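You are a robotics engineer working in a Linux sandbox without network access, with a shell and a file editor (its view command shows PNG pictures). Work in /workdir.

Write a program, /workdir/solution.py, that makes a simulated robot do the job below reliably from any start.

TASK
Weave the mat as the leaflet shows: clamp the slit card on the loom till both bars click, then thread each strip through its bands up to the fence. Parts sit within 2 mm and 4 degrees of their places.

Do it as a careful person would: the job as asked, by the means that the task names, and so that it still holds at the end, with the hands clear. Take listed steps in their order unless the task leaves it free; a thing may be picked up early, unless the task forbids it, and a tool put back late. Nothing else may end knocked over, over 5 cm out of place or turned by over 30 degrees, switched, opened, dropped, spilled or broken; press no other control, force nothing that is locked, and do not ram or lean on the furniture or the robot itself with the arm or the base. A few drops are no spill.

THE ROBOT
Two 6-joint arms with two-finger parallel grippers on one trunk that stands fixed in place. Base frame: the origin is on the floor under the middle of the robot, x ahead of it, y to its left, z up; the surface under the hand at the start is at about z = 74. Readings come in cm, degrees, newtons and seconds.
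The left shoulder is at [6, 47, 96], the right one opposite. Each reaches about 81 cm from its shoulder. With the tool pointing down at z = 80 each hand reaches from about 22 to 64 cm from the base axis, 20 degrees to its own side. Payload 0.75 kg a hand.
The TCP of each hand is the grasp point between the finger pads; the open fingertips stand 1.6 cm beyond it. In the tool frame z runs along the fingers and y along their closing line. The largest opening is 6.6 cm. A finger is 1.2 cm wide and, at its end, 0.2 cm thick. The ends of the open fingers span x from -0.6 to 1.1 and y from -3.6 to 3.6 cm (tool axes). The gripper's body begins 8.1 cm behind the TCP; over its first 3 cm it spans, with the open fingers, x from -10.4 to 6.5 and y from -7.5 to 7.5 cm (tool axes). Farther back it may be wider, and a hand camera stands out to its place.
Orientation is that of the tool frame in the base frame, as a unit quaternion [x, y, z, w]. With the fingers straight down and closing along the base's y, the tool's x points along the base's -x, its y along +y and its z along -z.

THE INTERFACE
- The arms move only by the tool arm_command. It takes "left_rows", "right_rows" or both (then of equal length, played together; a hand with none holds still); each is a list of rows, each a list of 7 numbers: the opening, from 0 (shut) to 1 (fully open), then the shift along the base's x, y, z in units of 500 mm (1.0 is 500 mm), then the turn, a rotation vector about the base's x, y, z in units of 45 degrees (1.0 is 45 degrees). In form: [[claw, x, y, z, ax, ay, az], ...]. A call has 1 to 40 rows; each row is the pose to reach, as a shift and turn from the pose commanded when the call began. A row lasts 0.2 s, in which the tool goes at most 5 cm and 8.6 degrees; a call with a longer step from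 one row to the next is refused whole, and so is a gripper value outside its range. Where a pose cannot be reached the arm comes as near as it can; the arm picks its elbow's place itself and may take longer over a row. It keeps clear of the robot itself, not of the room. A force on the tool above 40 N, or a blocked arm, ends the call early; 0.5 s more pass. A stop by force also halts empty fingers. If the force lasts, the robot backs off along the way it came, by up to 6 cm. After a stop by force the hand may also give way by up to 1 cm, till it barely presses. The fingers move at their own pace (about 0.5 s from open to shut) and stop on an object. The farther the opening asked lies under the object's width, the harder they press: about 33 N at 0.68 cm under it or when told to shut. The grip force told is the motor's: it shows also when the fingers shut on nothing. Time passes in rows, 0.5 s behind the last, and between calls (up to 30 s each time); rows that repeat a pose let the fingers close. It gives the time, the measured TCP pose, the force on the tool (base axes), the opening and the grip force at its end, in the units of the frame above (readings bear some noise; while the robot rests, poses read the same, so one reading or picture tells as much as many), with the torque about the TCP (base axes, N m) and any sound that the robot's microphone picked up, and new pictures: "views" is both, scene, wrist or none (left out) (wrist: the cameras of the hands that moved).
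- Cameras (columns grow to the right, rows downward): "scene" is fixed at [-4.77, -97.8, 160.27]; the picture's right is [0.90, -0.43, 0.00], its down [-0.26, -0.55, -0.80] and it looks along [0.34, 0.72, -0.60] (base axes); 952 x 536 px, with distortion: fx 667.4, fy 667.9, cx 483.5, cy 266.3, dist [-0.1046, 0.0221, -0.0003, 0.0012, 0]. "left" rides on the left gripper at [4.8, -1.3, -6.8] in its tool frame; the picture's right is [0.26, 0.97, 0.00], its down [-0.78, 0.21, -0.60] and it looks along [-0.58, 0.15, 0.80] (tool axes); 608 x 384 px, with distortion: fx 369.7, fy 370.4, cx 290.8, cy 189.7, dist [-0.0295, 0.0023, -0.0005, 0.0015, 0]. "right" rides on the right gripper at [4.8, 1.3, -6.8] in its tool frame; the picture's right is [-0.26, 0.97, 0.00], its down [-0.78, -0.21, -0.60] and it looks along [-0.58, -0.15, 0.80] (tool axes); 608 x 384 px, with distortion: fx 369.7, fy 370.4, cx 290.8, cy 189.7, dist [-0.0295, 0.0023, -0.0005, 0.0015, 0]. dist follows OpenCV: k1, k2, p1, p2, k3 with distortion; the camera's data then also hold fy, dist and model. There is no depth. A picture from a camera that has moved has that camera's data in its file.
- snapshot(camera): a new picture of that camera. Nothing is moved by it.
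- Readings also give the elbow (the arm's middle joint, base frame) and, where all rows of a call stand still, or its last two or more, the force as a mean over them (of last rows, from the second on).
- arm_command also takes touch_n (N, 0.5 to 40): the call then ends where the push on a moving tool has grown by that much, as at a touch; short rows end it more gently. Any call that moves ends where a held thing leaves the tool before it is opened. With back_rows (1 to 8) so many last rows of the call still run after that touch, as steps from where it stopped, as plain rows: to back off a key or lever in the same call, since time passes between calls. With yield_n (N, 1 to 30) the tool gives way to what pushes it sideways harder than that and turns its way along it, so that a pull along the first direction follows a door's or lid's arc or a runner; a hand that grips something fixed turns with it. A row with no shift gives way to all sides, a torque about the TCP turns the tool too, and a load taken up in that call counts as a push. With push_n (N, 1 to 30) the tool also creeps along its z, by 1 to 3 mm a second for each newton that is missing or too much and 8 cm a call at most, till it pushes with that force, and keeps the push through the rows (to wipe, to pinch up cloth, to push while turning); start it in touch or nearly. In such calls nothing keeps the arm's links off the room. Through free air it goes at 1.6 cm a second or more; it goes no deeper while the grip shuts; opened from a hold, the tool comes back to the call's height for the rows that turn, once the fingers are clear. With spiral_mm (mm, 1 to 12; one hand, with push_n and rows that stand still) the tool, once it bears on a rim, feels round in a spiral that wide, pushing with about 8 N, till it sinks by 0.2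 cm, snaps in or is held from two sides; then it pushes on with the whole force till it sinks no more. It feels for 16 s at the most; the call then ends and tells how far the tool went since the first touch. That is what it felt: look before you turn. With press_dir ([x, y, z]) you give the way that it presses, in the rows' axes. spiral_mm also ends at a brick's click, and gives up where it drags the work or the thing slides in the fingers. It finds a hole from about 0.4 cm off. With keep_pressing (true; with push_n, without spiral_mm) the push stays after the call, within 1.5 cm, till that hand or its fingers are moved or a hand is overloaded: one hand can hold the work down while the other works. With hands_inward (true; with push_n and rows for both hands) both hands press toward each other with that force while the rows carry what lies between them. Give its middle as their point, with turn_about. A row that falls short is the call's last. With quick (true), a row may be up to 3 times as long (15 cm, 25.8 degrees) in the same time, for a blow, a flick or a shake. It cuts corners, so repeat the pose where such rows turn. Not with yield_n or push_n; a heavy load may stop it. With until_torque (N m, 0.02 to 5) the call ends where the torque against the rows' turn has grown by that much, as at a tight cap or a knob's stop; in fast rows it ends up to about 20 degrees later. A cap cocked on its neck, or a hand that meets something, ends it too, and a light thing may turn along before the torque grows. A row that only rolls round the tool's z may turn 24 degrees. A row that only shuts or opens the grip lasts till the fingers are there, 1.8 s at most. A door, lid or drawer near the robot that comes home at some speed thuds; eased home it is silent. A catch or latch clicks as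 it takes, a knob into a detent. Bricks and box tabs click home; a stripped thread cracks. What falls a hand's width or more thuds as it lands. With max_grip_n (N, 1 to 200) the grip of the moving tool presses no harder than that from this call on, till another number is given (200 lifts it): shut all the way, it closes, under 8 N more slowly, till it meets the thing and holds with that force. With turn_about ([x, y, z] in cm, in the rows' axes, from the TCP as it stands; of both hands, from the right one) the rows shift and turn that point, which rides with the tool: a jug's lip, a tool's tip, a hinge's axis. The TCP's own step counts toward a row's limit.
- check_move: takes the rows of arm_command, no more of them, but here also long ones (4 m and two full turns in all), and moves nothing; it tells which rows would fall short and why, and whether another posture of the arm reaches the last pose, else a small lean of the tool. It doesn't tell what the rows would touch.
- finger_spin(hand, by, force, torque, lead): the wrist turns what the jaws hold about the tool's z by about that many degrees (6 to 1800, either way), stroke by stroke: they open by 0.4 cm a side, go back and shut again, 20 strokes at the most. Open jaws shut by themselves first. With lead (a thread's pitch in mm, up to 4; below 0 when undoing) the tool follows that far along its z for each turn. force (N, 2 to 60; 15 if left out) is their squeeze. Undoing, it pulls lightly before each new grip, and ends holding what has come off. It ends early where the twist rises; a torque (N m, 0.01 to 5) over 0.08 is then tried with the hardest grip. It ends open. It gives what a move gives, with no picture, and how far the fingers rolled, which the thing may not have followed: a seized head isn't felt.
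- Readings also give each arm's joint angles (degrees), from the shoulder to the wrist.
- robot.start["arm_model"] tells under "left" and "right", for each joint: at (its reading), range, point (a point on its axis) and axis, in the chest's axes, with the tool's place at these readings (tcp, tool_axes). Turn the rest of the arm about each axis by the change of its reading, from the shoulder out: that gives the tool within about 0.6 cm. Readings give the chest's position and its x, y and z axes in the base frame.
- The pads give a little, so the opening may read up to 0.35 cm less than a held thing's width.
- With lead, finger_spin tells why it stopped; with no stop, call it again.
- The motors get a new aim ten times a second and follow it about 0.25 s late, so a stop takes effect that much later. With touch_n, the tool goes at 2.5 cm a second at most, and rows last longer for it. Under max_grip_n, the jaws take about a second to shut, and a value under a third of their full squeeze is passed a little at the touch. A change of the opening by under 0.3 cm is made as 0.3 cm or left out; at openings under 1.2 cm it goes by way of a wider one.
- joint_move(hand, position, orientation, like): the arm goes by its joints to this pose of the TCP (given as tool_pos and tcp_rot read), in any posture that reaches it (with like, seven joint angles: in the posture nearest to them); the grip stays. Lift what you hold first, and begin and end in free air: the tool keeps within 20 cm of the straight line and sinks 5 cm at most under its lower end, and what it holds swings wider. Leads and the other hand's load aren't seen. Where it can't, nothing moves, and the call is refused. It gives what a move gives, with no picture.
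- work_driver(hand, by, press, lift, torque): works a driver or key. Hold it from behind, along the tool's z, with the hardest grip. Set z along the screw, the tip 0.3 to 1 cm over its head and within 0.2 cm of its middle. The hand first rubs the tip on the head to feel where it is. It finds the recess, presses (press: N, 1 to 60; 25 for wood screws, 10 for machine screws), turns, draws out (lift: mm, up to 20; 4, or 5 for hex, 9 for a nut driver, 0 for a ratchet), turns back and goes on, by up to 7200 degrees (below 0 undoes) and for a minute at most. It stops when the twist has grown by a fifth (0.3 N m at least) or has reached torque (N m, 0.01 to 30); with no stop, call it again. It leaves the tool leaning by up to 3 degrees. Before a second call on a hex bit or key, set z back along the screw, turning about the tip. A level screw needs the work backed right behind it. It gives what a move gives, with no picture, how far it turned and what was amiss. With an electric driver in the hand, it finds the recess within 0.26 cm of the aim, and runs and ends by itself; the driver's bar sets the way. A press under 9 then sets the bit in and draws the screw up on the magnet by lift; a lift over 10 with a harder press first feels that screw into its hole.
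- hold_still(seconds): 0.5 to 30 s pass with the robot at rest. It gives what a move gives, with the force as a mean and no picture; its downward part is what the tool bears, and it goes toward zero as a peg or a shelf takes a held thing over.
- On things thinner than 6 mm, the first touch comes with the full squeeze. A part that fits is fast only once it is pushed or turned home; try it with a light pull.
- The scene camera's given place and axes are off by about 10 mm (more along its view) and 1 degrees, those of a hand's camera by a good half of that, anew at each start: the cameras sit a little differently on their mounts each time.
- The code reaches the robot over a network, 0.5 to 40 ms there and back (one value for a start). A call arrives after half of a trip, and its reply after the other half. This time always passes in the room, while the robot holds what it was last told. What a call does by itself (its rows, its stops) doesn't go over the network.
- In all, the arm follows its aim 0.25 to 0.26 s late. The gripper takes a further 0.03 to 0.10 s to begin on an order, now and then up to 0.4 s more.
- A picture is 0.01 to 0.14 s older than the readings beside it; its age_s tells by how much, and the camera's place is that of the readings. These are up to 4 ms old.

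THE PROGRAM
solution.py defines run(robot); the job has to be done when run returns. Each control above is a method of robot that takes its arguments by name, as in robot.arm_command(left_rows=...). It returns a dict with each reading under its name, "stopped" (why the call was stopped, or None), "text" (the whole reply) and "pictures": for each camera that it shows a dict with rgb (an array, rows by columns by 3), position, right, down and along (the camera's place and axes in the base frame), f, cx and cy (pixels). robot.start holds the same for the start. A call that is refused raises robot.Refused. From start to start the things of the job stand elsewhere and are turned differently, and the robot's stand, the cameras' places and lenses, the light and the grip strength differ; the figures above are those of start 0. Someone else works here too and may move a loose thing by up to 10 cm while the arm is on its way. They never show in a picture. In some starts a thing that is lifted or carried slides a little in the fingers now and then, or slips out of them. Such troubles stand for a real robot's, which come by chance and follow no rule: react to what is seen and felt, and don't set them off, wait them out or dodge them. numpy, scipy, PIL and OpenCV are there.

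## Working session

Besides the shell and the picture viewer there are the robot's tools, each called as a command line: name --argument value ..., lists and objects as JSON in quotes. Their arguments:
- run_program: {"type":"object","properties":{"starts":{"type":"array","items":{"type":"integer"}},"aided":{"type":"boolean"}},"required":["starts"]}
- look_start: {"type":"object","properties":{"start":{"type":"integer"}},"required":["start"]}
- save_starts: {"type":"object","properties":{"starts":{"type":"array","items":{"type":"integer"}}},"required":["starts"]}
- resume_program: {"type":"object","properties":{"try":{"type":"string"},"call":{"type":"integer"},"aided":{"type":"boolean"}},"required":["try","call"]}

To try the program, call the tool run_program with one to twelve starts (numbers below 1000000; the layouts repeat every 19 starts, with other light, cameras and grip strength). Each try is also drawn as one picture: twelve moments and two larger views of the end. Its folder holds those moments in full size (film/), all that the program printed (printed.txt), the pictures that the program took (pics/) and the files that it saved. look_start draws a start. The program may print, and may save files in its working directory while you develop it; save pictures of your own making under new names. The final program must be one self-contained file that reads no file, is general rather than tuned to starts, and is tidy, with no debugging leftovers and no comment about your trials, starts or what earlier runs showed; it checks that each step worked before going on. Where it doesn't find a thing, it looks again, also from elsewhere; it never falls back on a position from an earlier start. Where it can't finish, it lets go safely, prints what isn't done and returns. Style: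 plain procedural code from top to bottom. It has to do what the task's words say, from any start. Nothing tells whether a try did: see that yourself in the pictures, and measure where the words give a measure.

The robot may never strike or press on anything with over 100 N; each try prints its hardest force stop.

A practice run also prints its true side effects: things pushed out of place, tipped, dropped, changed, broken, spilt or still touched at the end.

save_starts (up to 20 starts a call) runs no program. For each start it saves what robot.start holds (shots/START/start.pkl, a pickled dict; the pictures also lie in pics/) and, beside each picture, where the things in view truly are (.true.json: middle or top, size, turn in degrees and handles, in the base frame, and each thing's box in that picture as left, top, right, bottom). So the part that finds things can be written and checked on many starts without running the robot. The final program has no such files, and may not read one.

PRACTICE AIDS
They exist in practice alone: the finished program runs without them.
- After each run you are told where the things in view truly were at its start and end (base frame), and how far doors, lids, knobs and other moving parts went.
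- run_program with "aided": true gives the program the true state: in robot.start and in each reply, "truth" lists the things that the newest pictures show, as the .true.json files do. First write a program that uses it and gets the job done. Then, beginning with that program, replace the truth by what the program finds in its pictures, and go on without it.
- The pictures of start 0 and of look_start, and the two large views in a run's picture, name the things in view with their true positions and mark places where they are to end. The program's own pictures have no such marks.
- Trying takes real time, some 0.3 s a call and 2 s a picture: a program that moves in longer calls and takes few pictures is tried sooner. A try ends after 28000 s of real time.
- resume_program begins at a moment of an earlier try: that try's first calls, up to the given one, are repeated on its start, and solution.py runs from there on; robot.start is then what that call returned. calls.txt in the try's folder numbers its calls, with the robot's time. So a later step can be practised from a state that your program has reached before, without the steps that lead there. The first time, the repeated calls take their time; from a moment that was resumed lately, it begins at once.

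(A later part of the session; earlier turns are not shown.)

run_program --starts '[2,5,4,8,0,15,3,10]' --aided true

```text
start 2: the program ran to its end; ended at 657 s after 272 calls; force stops 0; side effects: none; picture: runs/012_start2/film.png
truly, at the start (base frame, cm): slit card middle [55.5, 19.6, 75.9], turned -88.0 degrees; red card strip middle [56.4, -22.6, 75.9], turned -88.0 degrees; blue card strip middle [42.0, -22.6, 75.9], turned -90.0 degrees; yellow card strip middle [66.0, -22.6, 75.9], turned -92.0 degrees; red card strip middle [46.8, -22.6, 75.9], turned -88.0 degrees; blue card strip middle [61.2, -22.6, 75.9], turned -90.0 degrees; yellow card strip middle [34.7, -16.7, 75.0], turned 100.0 degrees; clamp bar middle [71.0, 19.6, 75.6], turned -93.0 degrees; clamp bar middle [71.0, -22.4, 75.6], turned -87.0 degrees; weaving loom middle [55.5, -1.9, 76.9], turned -90.0 degrees; yellow painting t-shirt middle [68.2, -42.5, 79.2], its own corners (two of the hem, then the upper outer ends) [[79.2, -40.0, 79.5], [78.9, -47.5, 78.9], [71.0, -49.2, 79.1], [71.2, -36.2, 79.2]], the middle of its top edge [79.3, -42.3, 79.1], 28% lying open; folded yellow t-shirt middle [69.0, -43.4, 77.1], turned -89.0 degrees; folded yellow t-shirt middle [70.0, -43.0, 75.0], turned -91.0 degrees; weaving board middle [66.5, -1.4, 74.4], turned -90.0 degrees; white wavy ring middle [64.0, -61.8, 74.5], turned -38.0 degrees
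truly, at the end (base frame, cm): slit card middle [55.5, -1.4, 78.7], turned -90.0 degrees; red card strip middle [56.4, -22.6, 75.9], turned -88.0 degrees; blue card strip middle [42.0, -22.6, 75.9], turned -90.0 degrees; yellow card strip middle [66.0, -22.6, 75.9], turned -92.0 degrees; red card strip middle [46.8, -22.6, 75.9], turned -88.0 degrees; blue card strip middle [61.2, -22.6, 75.9], turned -90.0 degrees; yellow card strip middle [34.7, -16.7, 75.0], turned 100.0 degrees; clamp bar middle [71.0, 19.6, 75.6], turned -93.0 degrees; clamp bar middle [64.1, -1.4, 78.7], turned -90.0 degrees; yellow painting t-shirt middle [68.2, -42.5, 79.2], its own corners (two of the hem, then the upper outer ends) [[79.2, -40.0, 79.5], [78.9, -47.5, 78.9], [71.0, -49.2, 79.1], [71.2, -36.2, 79.2]], the middle of its top edge [79.3, -42.3, 79.1], 28% lying open; folded yellow t-shirt middle [69.0, -43.4, 77.1], turned -89.0 degrees
Mishap: no grip takes the bar 1 to its place
Mishap: the loom has been moved
Mishap: the loom has been moved
Mishap: the loom has been moved
Mishap: the loom has been moved
Mishap: the loom has been moved
Mishap: the loom has been moved
Mishap: the loom has been moved
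Not done: bar on the far pegs; bar on the near pegs; red strip in lane 1; red strip in lane 4; blue strip in lane 2; blue strip in lane 5; yellow strip in lane 3; yellow strip in lane 6

start 5: the program ran to its end; ended at 805 s after 357 calls; force stops 0; side effects: none; picture: runs/012_start5/film.png
truly, at the start (base frame, cm): slit card middle [51.5, 28.6, 75.9], turned 91.0 degrees; red card strip middle [51.4, -12.6, 75.9], turned -88.0 degrees; blue card strip middle [29.0, -20.6, 75.0], turned -87.0 degrees; yellow card strip middle [61.0, -12.6, 75.9], turned -92.0 degrees; red card strip middle [31.5, 2.3, 75.7], turned -105.0 degrees; blue card strip middle [39.2, -17.3, 75.9], turned 92.0 degrees; yellow card strip middle [46.6, -12.6, 75.9], turned -92.0 degrees; clamp bar middle [66.0, 29.6, 75.6], turned -93.0 degrees; clamp bar middle [66.0, -12.4, 75.6], turned -87.0 degrees; weaving loom middle [50.5, 8.1, 76.9], turned -90.0 degrees; yellow painting t-shirt middle [63.2, -32.5, 79.2], its own corners (two of the hem, then the upper outer ends) [[74.2, -30.0, 79.5], [73.9, -37.5, 78.9], [66.0, -39.2, 79.1], [66.2, -26.2, 79.2]], the middle of its top edge [74.3, -32.3, 79.1], 28% lying open; weaving board middle [61.5, 8.6, 74.4], turned -90.0 degrees; folded yellow t-shirt middle [64.0, -33.4, 77.1], turned -89.0 degrees; folded yellow t-shirt middle [65.0, -33.0, 75.0], turned -91.0 degrees
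truly, at the end (base frame, cm): slit card middle [50.5, 8.7, 78.7], turned -90.0 degrees; red card strip middle [44.4, 8.7, 78.8], turned -90.0 degrees; blue card strip middle [29.0, -20.6, 75.0], turned -87.0 degrees; yellow card strip middle [61.0, -12.6, 75.9], turned -92.0 degrees; red card strip middle [31.5, 2.3, 75.7], turned -105.0 degrees; blue card strip middle [39.2, -17.3, 75.9], turned 92.0 degrees; yellow card strip middle [46.6, -12.6, 75.9], turned -92.0 degrees; clamp bar middle [59.1, 8.6, 78.6], turned -90.0 degrees; clamp bar middle [41.9, 8.6, 78.6], turned -90.0 degrees; yellow painting t-shirt middle [63.2, -32.5, 79.2], its own corners (two of the hem, then the upper outer ends) [[74.2, -30.0, 79.5], [73.9, -37.5, 78.9], [66.0, -39.2, 79.1], [66.2, -26.2, 79.2]], the middle of its top edge [74.3, -32.3, 79.1], 28% lying open; white wavy ring middle [59.0, -51.8, 74.5], turned -38.0 degrees; folded yellow t-shirt middle [64.0, -33.4, 77.1], turned -89.0 degrees; weaving loom middle [50.5, 8.1, 76.9], turned -90.0 degrees; folded yellow t-shirt middle [65.0, -33.0, 75.0], turned -91.0 degrees
Mishap: the right arm was stopped: out of reach
Mishap: the right arm was stopped: out of reach
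Mishap: the left arm was stopped: out of reach
Mishap: the right arm was stopped: out of reach
Mishap: the right arm was stopped: out of reach
Mishap: the right arm was stopped: out of reach
Mishap: the right arm was stopped: out of reach
Not done: red strip in lane 4; blue strip in lane 2; blue strip in lane 5; yellow strip in lane 3; yellow strip in lane 6

start 4: the program ran to its end; ended at 1675 s after 869 calls; force stops 0; side effects: none; picture: runs/012_start4/film.png
truly, at the start (base frame, cm): slit card middle [50.5, 14.6, 75.9], turned -88.0 degrees; red card strip middle [33.3, -36.0, 76.0], turned -94.0 degrees; blue card strip middle [37.0, -27.6, 75.9], turned -90.0 degrees; yellow card strip middle [61.0, -27.6, 75.9], turned -92.0 degrees; red card strip middle [41.8, -27.6, 75.9], turned -88.0 degrees; blue card strip middle [56.2, -27.6, 75.9], turned -90.0 degrees; yellow card strip middle [28.8, -34.7, 75.0], turned 89.0 degrees; clamp bar middle [66.0, 14.6, 75.6], turned -93.0 degrees; clamp bar middle [66.0, -27.4, 75.6], turned -87.0 degrees; weaving loom middle [50.5, -6.9, 76.9], turned -90.0 degrees; yellow painting t-shirt middle [63.2, -47.5, 79.2], its own corners (two of the hem, then the upper outer ends) [[74.2, -45.0, 79.5], [73.9, -52.5, 78.9], [66.0, -54.2, 79.1], [66.2, -41.2, 79.2]], the middle of its top edge [74.3, -47.3, 79.1], 28% lying open; folded yellow t-shirt middle [64.0, -48.4, 77.1], turned -89.0 degrees; weaving board middle [61.5, -6.4, 74.4], turned -90.0 degrees; folded yellow t-shirt middle [65.0, -48.0, 75.0], turned -91.0 degrees; white wavy ring middle [59.0, -66.8, 74.5], turned -38.0 degrees
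truly, at the end (base frame, cm): slit card middle [50.5, -6.3, 78.7], turned -90.0 degrees; red card strip middle [51.7, -6.3, 78.8], turned -90.0 degrees; blue card strip middle [46.9, -6.3, 78.8], turned -90.0 degrees; yellow card strip middle [56.5, -6.3, 78.8], turned -90.0 degrees; red card strip middle [44.4, -6.3, 78.8], turned -90.0 degrees; blue card strip middle [54.1, -6.3, 78.8], turned -90.0 degrees; yellow card strip middle [49.4, -6.3, 78.8], turned -90.0 degrees; clamp bar middle [41.9, -6.3, 78.6], turned -90.0 degrees; clamp bar middle [59.1, -6.3, 78.6], turned -90.0 degrees; yellow painting t-shirt middle [63.2, -47.5, 79.2], its own corners (two of the hem, then the upper outer ends) [[74.2, -45.0, 79.5], [73.9, -52.5, 78.9], [66.0, -54.2, 79.1], [66.2, -41.2, 79.3]], the middle of its top edge [74.3, -47.3, 79.1], 28% lying open; folded yellow t-shirt middle [64.0, -48.4, 77.1], turned -89.0 degrees; folded yellow t-shirt middle [65.0, -48.0, 75.0], turned -91.0 degrees; weaving loom middle [50.5, -6.8, 76.9], turned -90.0 degrees
Mishap: the bar 1 has been moved
Mishap: the blue 1 does not go through its bands
Mishap: the yellow 2 does not go through its bands
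Mishap: no grip takes the yellow 2 to its place
The mat is woven.

start 8: the program ran to its end; ended at 1422 s after 726 calls; force stops 0; side effects: none; picture: runs/012_start8/film.png
truly, at the start (base frame, cm): slit card middle [50.5, 24.6, 75.9], turned -88.0 degrees; red card strip middle [51.4, -17.6, 75.9], turned -88.0 degrees; blue card strip middle [33.8, -26.1, 75.9], turned -114.0 degrees; yellow card strip middle [61.0, -17.6, 75.9], turned -92.0 degrees; red card strip middle [41.8, -17.6, 75.9], turned -88.0 degrees; blue card strip middle [56.2, -17.6, 75.9], turned -90.0 degrees; yellow card strip middle [46.6, -17.6, 75.9], turned -92.0 degrees; clamp bar middle [66.0, 24.6, 75.6], turned -93.0 degrees; clamp bar middle [66.0, -17.4, 75.6], turned -87.0 degrees; weaving loom middle [50.5, 3.1, 76.9], turned -90.0 degrees; weaving board middle [61.5, 3.6, 74.4], turned -90.0 degrees
truly, at the end (base frame, cm): slit card middle [50.5, 3.7, 78.7], turned -90.0 degrees; red card strip middle [44.6, 3.7, 78.8], turned -90.0 degrees; blue card strip middle [54.2, 3.7, 78.8], turned -90.0 degrees; yellow card strip middle [56.6, 3.7, 78.8], turned -90.0 degrees; red card strip middle [51.8, 3.7, 78.8], turned -90.0 degrees; blue card strip middle [47.0, 3.7, 78.8], turned -90.0 degrees; yellow card strip middle [49.2, 3.7, 78.8], turned -90.0 degrees; clamp bar middle [59.1, 3.7, 78.6], turned -90.0 degrees; yellow painting t-shirt middle [63.2, -37.5, 79.2], its own corners (two of the hem, then the upper outer ends) [[74.2, -35.0, 79.5], [73.9, -42.5, 78.9], [66.0, -44.2, 79.1], [66.2, -31.2, 79.2]], the middle of its top edge [74.3, -37.3, 79.1], 28% lying open; folded yellow t-shirt middle [64.0, -38.4, 77.1], turned -89.0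 degrees; white wavy ring middle [59.0, -56.8, 74.5], turned -38.0 degrees; folded yellow t-shirt middle [65.0, -38.0, 75.0], turned -91.0 degrees
Mishap: the right arm was stopped: out of reach
Mishap: the right arm was stopped: out of reach
The mat is woven.

start 0: the program ran to its end; ended at 1523 s after 779 calls; force stops 0; side effects: none; picture: runs/012_start0/film.png
truly, at the start (base frame, cm): slit card middle [45.5, 24.6, 75.9], turned -88.0 degrees; red card strip middle [46.4, -17.6, 75.9], turned -88.0 degrees; blue card strip middle [29.1, -10.4, 75.9], turned 91.0 degrees; yellow card strip middle [56.0, -17.6, 75.9], turned -92.0 degrees; red card strip middle [30.5, -28.4, 75.7], turned 91.0 degrees; blue card strip middle [51.2, -17.6, 75.9], turned -90.0 degrees; yellow card strip middle [41.6, -17.6, 75.9], turned -92.0 degrees; clamp bar middle [61.0, 24.6, 75.6], turned -93.0 degrees; clamp bar middle [65.2, -22.8, 75.6], turned 8.0 degrees; weaving loom middle [45.5, 3.1, 76.9], turned -90.0 degrees; weaving board middle [56.5, 3.6, 74.4], turned -90.0 degrees; yellow painting t-shirt middle [58.2, -37.5, 79.2], its own corners (two of the hem, then the upper outer ends) [[69.2, -35.0, 79.5], [68.9, -42.5, 78.9], [61.0, -44.2, 79.1], [61.2, -31.2, 79.2]], the middle of its top edge [69.3, -37.3, 79.1], 28% lying open; folded yellow t-shirt middle [59.0, -38.4, 77.1], turned -89.0 degrees; folded yellow t-shirt middle [60.0, -38.0, 75.0], turned -91.0 degrees; mat leaflet middle [74.9, 3.6, 88.2], turned -90.0 degrees
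truly, at the end (base frame, cm): slit card middle [45.5, 3.7, 78.7], turned -90.0 degrees; red card strip middle [39.5, 3.6, 78.8], turned -90.0 degrees; blue card strip middle [49.1, 3.7, 78.8], turned -90.0 degrees; yellow card strip middle [51.5, 3.7, 78.8], turned -90.0 degrees; red card strip middle [46.8, 3.7, 78.8], turned -90.0 degrees; blue card strip middle [41.9, 3.6, 78.8], turned -89.0 degrees; yellow card strip middle [44.4, 3.6, 78.8], turned -90.0 degrees; clamp bar middle [54.1, 3.6, 78.6], turned -90.0 degrees; clamp bar middle [36.9, 3.6, 78.6], turned 90.0 degrees; yellow painting t-shirt middle [58.2, -37.5, 79.2], its own corners (two of the hem, then the upper outer ends) [[69.2, -35.0, 79.5], [68.9, -42.5, 78.9], [61.0, -44.2, 79.1], [61.2, -31.2, 79.2]], the middle of its top edge [69.3, -37.3, 79.1], 28% lying open; folded yellow t-shirt middle [59.0, -38.4, 77.1], turned -89.0 degrees; folded yellow t-shirt middle [60.0, -38.0, 75.0], turned -91.0 degrees; white wavy ring middle [54.0, -56.8, 74.5], turned -38.0 degrees; weaving loom middle [45.5, 3.1, 76.9], turned -90.0 degrees
Mishap: the yellow 2 does not go through its bands
Mishap: the yellow 2 does not go through its bands
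The mat is woven.

start 15: the program ran to its end; ended at 1556 s after 690 calls; force stops 0; side effects: none; picture: runs/012_start15/film.png
truly, at the start (base frame, cm): slit card middle [50.5, 14.6, 75.9], turned -88.0 degrees; red card strip middle [51.4, -27.6, 75.9], turned -88.0 degrees; blue card strip middle [34.7, -28.4, 75.9], turned 96.0 degrees; yellow card strip middle [61.0, -27.6, 75.9], turned -92.0 degrees; red card strip middle [41.8, -27.6, 75.9], turned -88.0 degrees; blue card strip middle [29.0, -26.6, 75.0], turned 89.0 degrees; yellow card strip middle [46.6, -27.6, 75.9], turned -92.0 degrees; clamp bar middle [69.9, 20.4, 75.6], turned -157.0 degrees; clamp bar middle [66.0, -27.4, 75.6], turned -87.0 degrees; weaving loom middle [50.5, -6.9, 76.9], turned -90.0 degrees; yellow painting t-shirt middle [63.2, -47.5, 79.2], its own corners (two of the hem, then the upper outer ends) [[74.2, -45.0, 79.5], [73.9, -52.5, 78.9], [66.0, -54.2, 79.1], [66.2, -41.2, 79.2]], the middle of its top edge [74.3, -47.3, 79.1], 28% lying open; folded yellow t-shirt middle [64.0, -48.4, 77.1], turned -89.0 degrees; folded yellow t-shirt middle [65.0, -48.0, 75.0], turned -91.0 degrees; weaving board middle [61.5, -6.4, 74.4], turned -90.0 degrees
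truly, at the end (base frame, cm): slit card middle [50.6, -6.3, 78.7], turned -90.0 degrees; red card strip middle [44.5, -6.3, 78.8], turned -90.0 degrees; blue card strip middle [47.0, -6.3, 78.8], turned -90.0 degrees; yellow card strip middle [56.5, -6.3, 78.8], turned -90.0 degrees; red card strip middle [51.8, -6.3, 78.8], turned -90.0 degrees; blue card strip middle [54.1, -6.4, 78.8], turned -90.0 degrees; yellow card strip middle [49.3, -6.3, 78.8], turned -90.0 degrees; clamp bar middle [41.9, -6.4, 78.6], turned 90.0 degrees; clamp bar middle [59.1, -6.4, 78.6], turned -90.0 degrees; yellow painting t-shirt middle [63.2, -47.5, 79.2], its own corners (two of the hem, then the upper outer ends) [[74.2, -45.0, 79.5], [73.9, -52.5, 78.9], [66.0, -54.2, 79.1], [66.2, -41.2, 79.2]], the middle of its top edge [74.3, -47.3, 79.1], 28% lying open; folded yellow t-shirt middle [64.0, -48.4, 77.1], turned -89.0 degrees; folded yellow t-shirt middle [65.0, -48.0, 75.0], turned -91.0 degrees; weaving loom middle [50.5, -6.9, 76.9], turned -90.0 degrees
Mishap: the card has been moved
The mat is woven.

start 3: the program ran to its end; ended at 1386 s after 656 calls; force stops 0; side effects: none; picture: runs/012_start3/film.png
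truly, at the start (base frame, cm): slit card middle [40.5, 29.6, 75.9], turned -88.0 degrees; red card strip middle [41.4, -12.6, 75.9], turned -88.0 degrees; blue card strip middle [27.3, -21.4, 75.9], turned 73.0 degrees; yellow card strip middle [51.0, -12.6, 75.9], turned -92.0 degrees; red card strip middle [33.3, -20.0, 75.9], turned -90.0 degrees; blue card strip middle [46.2, -12.6, 75.9], turned -90.0 degrees; yellow card strip middle [36.6, -12.6, 75.9], turned -92.0 degrees; clamp bar middle [56.0, 29.6, 75.6], turned -93.0 degrees; clamp bar middle [56.0, -12.4, 75.6], turned -87.0 degrees; weaving loom middle [40.5, 8.1, 76.9], turned -90.0 degrees; weaving board middle [51.5, 8.6, 74.4], turned -90.0 degrees; yellow painting t-shirt middle [53.2, -32.5, 79.2], its own corners (two of the hem, then the upper outer ends) [[64.2, -30.0, 79.5], [63.9, -37.5, 78.9], [56.0, -39.2, 79.1], [56.2, -26.2, 79.2]], the middle of its top edge [64.3, -32.3, 79.1], 28% lying open; mat leaflet middle [69.9, 8.6, 88.2], turned -90.0 degrees; folded yellow t-shirt middle [54.0, -33.4, 77.1], turned -89.0 degrees; folded yellow t-shirt middle [55.0, -33.0, 75.0], turned -91.0 degrees
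truly, at the end (base frame, cm): slit card middle [40.5, 8.7, 78.7], turned -90.0 degrees; red card strip middle [41.7, 8.7, 78.8], turned -90.0 degrees; blue card strip middle [44.1, 8.7, 78.8], turned -90.0 degrees; yellow card strip middle [46.5, 8.7, 78.8], turned -90.0 degrees; red card strip middle [34.5, 8.7, 78.8], turned -90.0 degrees; blue card strip middle [36.9, 8.7, 78.8], turned -90.0 degrees; yellow card strip middle [39.3, 8.7, 78.8], turned -90.0 degrees; clamp bar middle [49.1, 8.6, 78.6], turned -90.0 degrees; clamp bar middle [31.9, 8.6, 78.6], turned -90.0 degrees; yellow painting t-shirt middle [53.2, -32.5, 79.2], its own corners (two of the hem, then the upper outer ends) [[64.2, -30.0, 79.5], [63.9, -37.5, 78.9], [56.0, -39.2, 79.1], [56.2, -26.2, 79.2]], the middle of its top edge [64.3, -32.3, 79.1], 28% lying open; folded yellow t-shirt middle [54.0, -33.4, 77.1], turned -89.0 degrees; white wavy ring middle [49.0, -51.8, 74.5], turned -38.0 degrees; folded yellow t-shirt middle [55.0, -33.0, 75.0], turned -91.0 degrees; weaving loom middle [40.5, 8.1, 76.9], turned -90.0 degrees; orange wavy ring middle [49.0, -64.3, 74.5], turned -97.0 degrees; white wavy ring middle [61.0, -51.7, 74.5], turned -83.0 degrees
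Mishap: no viewpoint for the left hand
The mat is woven.

start 10: the program ran to its end; ended at 1480 s after 675 calls; force stops 0; side effects: none; picture: runs/012_start10/film.png
truly, at the start (base frame, cm): slit card middle [45.5, 14.6, 75.9], turned -88.0 degrees; red card strip middle [46.4, -27.6, 75.9], turned -88.0 degrees; blue card strip middle [32.0, -27.6, 75.9], turned -90.0 degrees; yellow card strip middle [56.0, -27.6, 75.9], turned -92.0 degrees; red card strip middle [36.8, -31.8, 75.9], turned -89.0 degrees; blue card strip middle [51.2, -27.6, 75.9], turned -90.0 degrees; yellow card strip middle [41.6, -27.6, 75.9], turned -92.0 degrees; clamp bar middle [61.0, 14.6, 75.6], turned -93.0 degrees; clamp bar middle [61.0, -27.4, 75.6], turned -87.0 degrees; weaving loom middle [45.5, -6.9, 76.9], turned -90.0 degrees; weaving board middle [56.5, -6.4, 74.4], turned -90.0 degrees; yellow painting t-shirt middle [58.2, -47.5, 79.2], its own corners (two of the hem, then the upper outer ends) [[69.2, -45.0, 79.5], [68.9, -52.5, 78.9], [61.0, -54.2, 79.1], [61.2, -41.2, 79.2]], the middle of its top edge [69.3, -47.3, 79.1], 28% lying open; folded yellow t-shirt middle [59.0, -48.4, 77.1], turned -89.0 degrees; folded yellow t-shirt middle [60.0, -48.0, 75.0], turned -91.0 degrees
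truly, at the end (base frame, cm): slit card middle [45.6, -6.3, 78.7], turned -90.0 degrees; red card strip middle [46.8, -6.3, 78.8], turned -90.0 degrees; blue card strip middle [49.2, -6.3, 78.8], turned -90.0 degrees; yellow card strip middle [51.5, -6.3, 78.8], turned -90.0 degrees; red card strip middle [39.6, -6.3, 78.8], turned -90.0 degrees; blue card strip middle [41.9, -6.3, 78.8], turned -90.0 degrees; yellow card strip middle [44.3, -6.3, 78.8], turned -90.0 degrees; clamp bar middle [36.9, -6.4, 78.6], turned -90.0 degrees; clamp bar middle [54.1, -6.4, 78.6], turned -90.0 degrees; yellow painting t-shirt middle [58.2, -47.5, 79.2], its own corners (two of the hem, then the upper outer ends) [[69.2, -45.0, 79.5], [68.9, -52.5, 78.9], [61.0, -54.2, 79.1], [61.2, -41.2, 79.2]], the middle of its top edge [69.3, -47.3, 79.1], 28% lying open; folded yellow t-shirt middle [59.0, -48.4, 77.1], turned -89.0 degrees; folded yellow t-shirt middle [60.0, -48.0, 75.0], turned -91.0 degrees; weaving loom middle [45.5, -6.9, 76.9], turned -90.0 degrees; white wavy ring middle [54.0, -66.8, 74.5], turned -38.0 degrees
Mishap: the left arm was stopped: stopped in row 7 (left hand): the held thing left the tool; the commanded pose is now the measured one
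Mishap: the yellow 1 has been moved
The mat is woven.
```

```bash
cd /workdir; ls; ls runs | tail -20; wc -l src/*
```

```text
am1.py
am2.py
am3.py
am4.py
build.sh
crop.py
dev
ed.py
fake.py
fing.py
fing2.py
fing3.py
fing4.py
fing5.py
fits.py
geo1.py
geo2.py
geo3.py
lib.py
log.pkl
m1.py
m2.py
mont.py
moves.py
my
pics
refit.py
runs
shots
show_truth.py
solution.py
src
start0
t1.py
t10.py
t11.py
t2.py
t3.py
t3b.py
t4.py
t5.py
t6.py
t7.py
t8.py
t9.py
tr.py
tr2.py
009_start2
009_start4
009_start5
009_start8
010_start10
010_start12
010_start17
010_start7
011_start17
011_start4
011_start7
011_start8
012_start0
012_start10
012_start15
012_start2
012_start3
012_start4
012_start5
012_start8
   23 src/p0_debug.py
   66 src/p1_frames.py
  141 src/p2_shapes.py
  181 src/p3_edges.py
  146 src/p4_state.py
  153 src/p5_arms.py
  149 src/p6_plan.py
  177 src/p7_find.py
  184 src/p8_handle.py
  347 src/p9_task.py
   32 src/x4.py
   26 src/x5.py
   17 src/x6.py
   42 src/x7.py
   46 src/x_common.py
   88 src/x_common2.py
 1818 total
```

```bash
cd /workdir; cat src/p0_debug.py src/p1_frames.py src/p2_shapes.py
```

```text
import pickle, time, os, copy
DEBUG = dict(log=[], n=0, t=0, view=None, save=True)
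def say(*a):
    print('%6.1f'%DEBUG['t'], '#%d'%DEBUG['n'], *[np.round(x,2).tolist() if isinstance(x,(np.ndarray,float)) else x for x in a],file=open('said.txt','a') if not os.path.exists('fake.py') else None)
def note_reply(reply):
    DEBUG['t']=reply['time']; DEBUG['n']+=bool(DEBUG['log'])
    DEBUG['log'].append(dict(n=DEBUG['n'],r={k:v for k,v in reply.items() if k!='pictures'},aim=dict(AIM),q=dict(JOINTS),bias=dict(BIAS),band=dict(BAND)))
    DEBUG['reply']=reply
    for l in reply['text'].split('\n'):
        if not l.startswith(('time','left_','right_','chest','stops so far','left joints','right joints')) and l.strip(): say('TEXT',l[:200])
def note_view(view,picture):
    DEBUG['n']+= not any(picture is p for p in (DEBUG['reply'].get('pictures') or {}).values())
    view['id']=len(DEBUG['log'])
    DEBUG['log'].append(dict(n=DEBUG['n'],camera=view['camera'],picture=picture,fits=[],state=dump_state()))
def dump_state():
    return dict(POSE=dict(POSE),PARENT=dict(PARENT),SLOT=dict(SLOT),COV=COV.copy(),JOINTS=dict(JOINTS),GAP=dict(GAP),MODEL=list(MODEL),AIM=dict(AIM),CLAW=dict(CLAW),BIAS=dict(BIAS),BAND=dict(BAND))
def note_fit(view,name,fit,seen):
    if fit['due']==0: return
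    DEBUG['log'][view['id']]['fits'].append(dict(name=name,seen=seen,**fit))
def finish_log():
    pickle.dump(DEBUG['log'],open('log.pkl','wb'))
def show(T):
    d=twist(T); return np.r_[d[:3],d[3:]/DEG]
"""Weaves the card mat: card onto the pegs, two bars clicked on, six strips threaded up to the fence.

Lengths are in cm and angles in radians. A pose is a 4 x 4 matrix.
"""
import cv2
import numpy as np
from scipy.spatial.transform import Rotation

HANDS = ('left', 'right')
OTHER = {'left': 'right', 'right': 'left'}
DEG = np.pi / 180
RNG = np.random.default_rng(0)


# ---------------------------------------------------------------- poses

def unit(v):
    v = np.asarray(v, float)
    return v / np.linalg.norm(v, axis=-1, keepdims=True)


def frame(position, axes=np.eye(3)):
    T = np.eye(4)
    T[:3, :3], T[:3, 3] = axes, position
    return T


def shift(x=0, y=0, z=0):
    return frame([x, y, z])


def turn(axis, angle):
    i, j = {'x': (1, 2), 'y': (2, 0), 'z': (0, 1)}[axis]
    T = np.eye(4)
    T[i, i] = T[j, j] = np.cos(angle)
    T[j, i] = np.sin(angle)
    T[i, j] = -T[j, i]
    return T


def inv(T):
    return frame(-T[:3, :3].T @ T[:3, 3], T[:3, :3].T)


def step(d):
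    """The motion with shift d[:3] and rotation vector d[3:]."""
    return frame(d[:3], cv2.Rodrigues(np.array(d[3:], float))[0])


def twist(T):
    """Shift and rotation vector of a motion."""
    return np.r_[T[:3, 3], Rotation.from_matrix(T[:3, :3]).as_rotvec()]


def apply(T, points):
    return np.asarray(points, float) @ T[:3, :3].T + T[:3, 3]


def adjoint(T):
    """Carries a small motion from frame T into the frame that T is given in."""
    A, (x, y, z) = np.zeros((6, 6)), T[:3, 3]
    A[:3, :3] = A[3:, 3:] = T[:3, :3]
    A[:3, 3:] = np.array([[0, -z, y], [z, 0, -x], [-y, x, 0]]) @ T[:3, :3]
    return A


# ---------------------------------------------------------------- shapes of the things
# The loom's origin is on its top, amid the pegs, with y towards the fence. Each part has its
# origin in the middle of its underside, and the loom's axes when it is in its place.

TABLE_Z, BOARD_THICKNESS, LOOM_HEIGHT = 74., .9, 2.8
PEG_X, PEG_Y, PEG_HEIGHT = 8.6, 5., 1.3
PEGS = [(x, y) for x in (-PEG_X, PEG_X) for y in (-PEG_Y, PEG_Y)]
LANE_PITCH, PLATE_HEIGHT, PLATE_START, BANDS_START, FENCE_Y = 2.4, .21, -10.5, -7., 8.25
STOCK, CARD_HALF, BAR_HEIGHT, STRIP_HALF, TAB_HEIGHT = .15, 11.2, 1.4, 8.2, 2.04

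COLOURS = {
    'table': (75, 73, 72), 'board': (125, 165, 135), 'wood': (235, 195, 130), 'wood side': (130, 98, 45),
    'walnut': (140, 95, 65), 'walnut side': (70, 45, 28), 'line': (235, 220, 195), 'brass': (175, 110, 20),
    'card': (235, 232, 226), 'card tab': (175, 172, 165), 'slit': (40, 40, 36), 'hole': (140, 150, 110),
    'red': (220, 80, 85), 'blue': (90, 145, 215), 'yellow': (240, 215, 95),
    'red tab': (140, 25, 30), 'blue tab': (25, 60, 125), 'yellow tab': (180, 140, 25),
    'leaflet': (215, 210, 200), 'finger': (38, 35, 30), 'unknown': (100, 100, 100)}
MATERIALS = list(COLOURS)
UNKNOWN = MATERIALS.index('unknown')
STUFF = np.array([material.split()[0] for material in MATERIALS])
WELL_LIT = np.array([not material.endswith('side') for material in MATERIALS])


def flat(outline, z):
    return [(x, y, z) for x, y in outline]


def rect(x0, x1, y0, y1):
    return [(x0, y0), (x1, y0), (x1, y1), (x0, y1)]


def circle(x, y, radius, corners=8):
    radius /= np.cos(np.pi / corners)
    return [(x + radius * np.cos(a), y + radius * np.sin(a)) for a in np.arange(corners) * 2 * np.pi / corners]


def walls(low, high, material):
    return [([low[i - 1], low[i], high[i], high[i - 1]], material) for i in range(len(low))]


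def prism(outline, z0, z1, top, side):
    return [(flat(outline, z1), top)] + walls(flat(outline, z0), flat(outline, z1), side)


def lane_x(lane):
    return (lane - 2.5) * LANE_PITCH


def board_faces():
    """The board is drawn a little low, so that it never hides what lies on it or hangs over its edge."""
    leaflet = [(19.75, 21, 0), (19.75, -21, 0), (39, -21, 26.5), (39, 21, 26.5)]
    return [(flat(rect(-18, 40, -30, 30), -1.5), 'board'), (leaflet, 'leaflet')]


def loom_faces():
    outline = rect(-11.98, 11.98, -10.54, 9.48)
    faces = prism(outline, -2.4, 0, 'wood', 'wood side') + walls(flat(outline, -3), flat(outline, -2.4), 'unknown')
    faces += prism(rect(-7.4, 7.4, PLATE_START, -7.14), 0, PLATE_HEIGHT, 'walnut', 'walnut')
    faces += prism(rect(-7.4, 7.4, 7.14, FENCE_Y), 0, PLATE_HEIGHT, 'walnut', 'walnut')
    faces += prism(rect(-7.4, 7.4, FENCE_Y, 9.36), 0, .93, 'walnut', 'walnut side')
    for x in np.arange(-3, 4) * LANE_PITCH:
        faces.append((flat(rect(x - .088, x + .088, -10.4, -7.22), PLATE_HEIGHT + .005), 'line'))
    for x, y in PEGS:
        foot, neck, tip = (flat(circle(x, y, r), z) for r, z in ((.255, 0), (.255, 1.09), (.127, PEG_HEIGHT)))
        faces += walls(foot, neck, 'brass') + walls(neck, tip, 'brass') + [(tip, 'brass')]
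    return faces


def card_faces():
    faces = [(flat(rect(-CARD_HALF, CARD_HALF, BANDS_START, -BANDS_START), STOCK), 'card')]
    faces += [(flat(circle(x, y, .335), STOCK + .005), 'hole') for x, y in PEGS]
    for x in (-CARD_HALF, CARD_HALF - STOCK):
        faces += prism(rect(x, x + STOCK, -1.6, 1.6), 0, TAB_HEIGHT, 'card tab', 'card tab')
    arch, mouth = [(-1.48, STOCK), (-.92, .6), (.92, .6), (1.48, STOCK)], [(-1.6, STOCK), (1.6, STOCK), (.94, .56), (-.94, .56)]
    for lane in range(6):
        x = lane_x(lane)
        for y in BANDS_START + 2 * np.arange(1 - lane % 2, 7, 2):
            faces += walls([(x + u, y, z) for u, z in arch], [(x + u, y + 2, z) for u, z in arch], 'card')[1:]
            faces += [([(x + u, y, z) for u, z in mouth], 'slit'), ([(x + u, y + 2, z) for u, z in mouth[::-1]], 'slit')]
    return faces


def bar_faces():
    return (prism(rect(-.8, .8, -6.6, 6.6), 0, BAR_HEIGHT, 'walnut', 'walnut side')
            + [(flat(circle(0, y, .33), BAR_HEIGHT + .005), 'slit') for y in (-PEG_Y, PEG_Y)])


def strip_faces(colour):
    end, side = STRIP_HALF, .84
    outline = [(-side, -end), (side, -end), (side, end - .89), (.3, end), (-.3, end), (-side, end - .89)]
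    tab = prism(rect(-side, side, -end, STOCK - end), 0, TAB_HEIGHT, colour + ' tab', colour + ' tab')
    return prism(outline, .06, .18, colour, colour) + tab


def finger_faces(gap):
    """Both fingers in the tool's frame; their roots only hide what is behind them."""
    a, b, a2, b2 = (.9, 0, 1.6), (-.092, 0, 1.577), (.9, .177, 1.6), (-.092, .177, 1.577)
    c, d, e, f = (2.086, 2.83, -4.4), (-2.25, .595, -4.4), (2., .595, -4.4), (-2.25, 2.83, -4.4)
    blade = [[a, b, d], [a, d, e], [a, e, c], [a, c, a2], [a2, c, f, b2], [b, b2, f, d], [a, a2, b2, b]]
    root = [(-3., -4.), (-3., -8.), (3.6, -8.), (3.6, -5.7), (2.25, -3.9)]
    inner, outer = ([(x, y, z) for x, z in root] for y in (.45, 3.4))
    faces = [(face, 'finger') for face in blade] + walls(outer, inner, 'unknown') + [(inner, 'unknown')]
    return [([(x - .06, side * (y + gap / 2), z) for x, y, z in face[::side]], material)
            for side in (1, -1) for face, material in faces]


def build(faces, spacing=.3):
    """A model from convex faces (corners anticlockwise from outside), with points along their edges."""
    corners = [np.array(face, float) for face, _ in faces]
    a, b = np.vstack(corners), np.vstack([np.roll(face, -1, 0) for face in corners])
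    owner = np.repeat(np.arange(len(faces)), [len(face) for face in corners])
    length = np.linalg.norm(b - a, axis=1)
    count = np.maximum(1, np.round(length / spacing)).astype(int)
    edge = np.repeat(np.arange(len(a)), count)
    share = np.concatenate([(np.arange(n) + .5) / n for n in count])
    return dict(a=a, b=b, first=np.searchsorted(owner, np.arange(len(faces))),
                normal=unit([np.cross(face, np.roll(face, -1, 0)).sum(0) for face in corners]),
                material=np.array([MATERIALS.index(material) for _, material in faces]),
                points=a[edge] + share[:, None] * (b - a)[edge], along=unit(b - a)[edge],
                face=owner[edge], size=(length / count)[edge])


def kind(name):
    return name.split()[0]


def shape_of(name):
    """A thing's model, with the boxes (low and high corner) that the hands keep out of."""
    if name == 'loom':
        pegs = [((x - .3, y - .3, 0), (x + .3, y + .3, PEG_HEIGHT)) for x, y in PEGS]
        return dict(build(loom_faces()), boxes=[((-12, -10.6, -3), (12, 9.5, .1)), ((-7.4, FENCE_Y, 0), (7.4, 9.4, 1))] + pegs)
    if name == 'card':
        tabs = [((x, -1.6, 0), (x + STOCK, 1.6, TAB_HEIGHT)) for x in (-CARD_HALF, CARD_HALF - STOCK)]
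        return dict(build(card_faces()), boxes=[((-CARD_HALF, -7, 0), (CARD_HALF, 7, STOCK)), ((-7, -7, 0), (7, 7, .6))] + tabs)
    if kind(name) == 'bar':
        return dict(build(bar_faces()), boxes=[((-.8, -6.6, 0), (.8, 6.6, BAR_HEIGHT))])
    corner = (-.84, -STRIP_HALF, 0)
    return dict(build(strip_faces(kind(name))),
                boxes=[(corner, (.84, STRIP_HALF, STOCK)), (corner, (.84, STOCK - STRIP_HALF, TAB_HEIGHT))])
```

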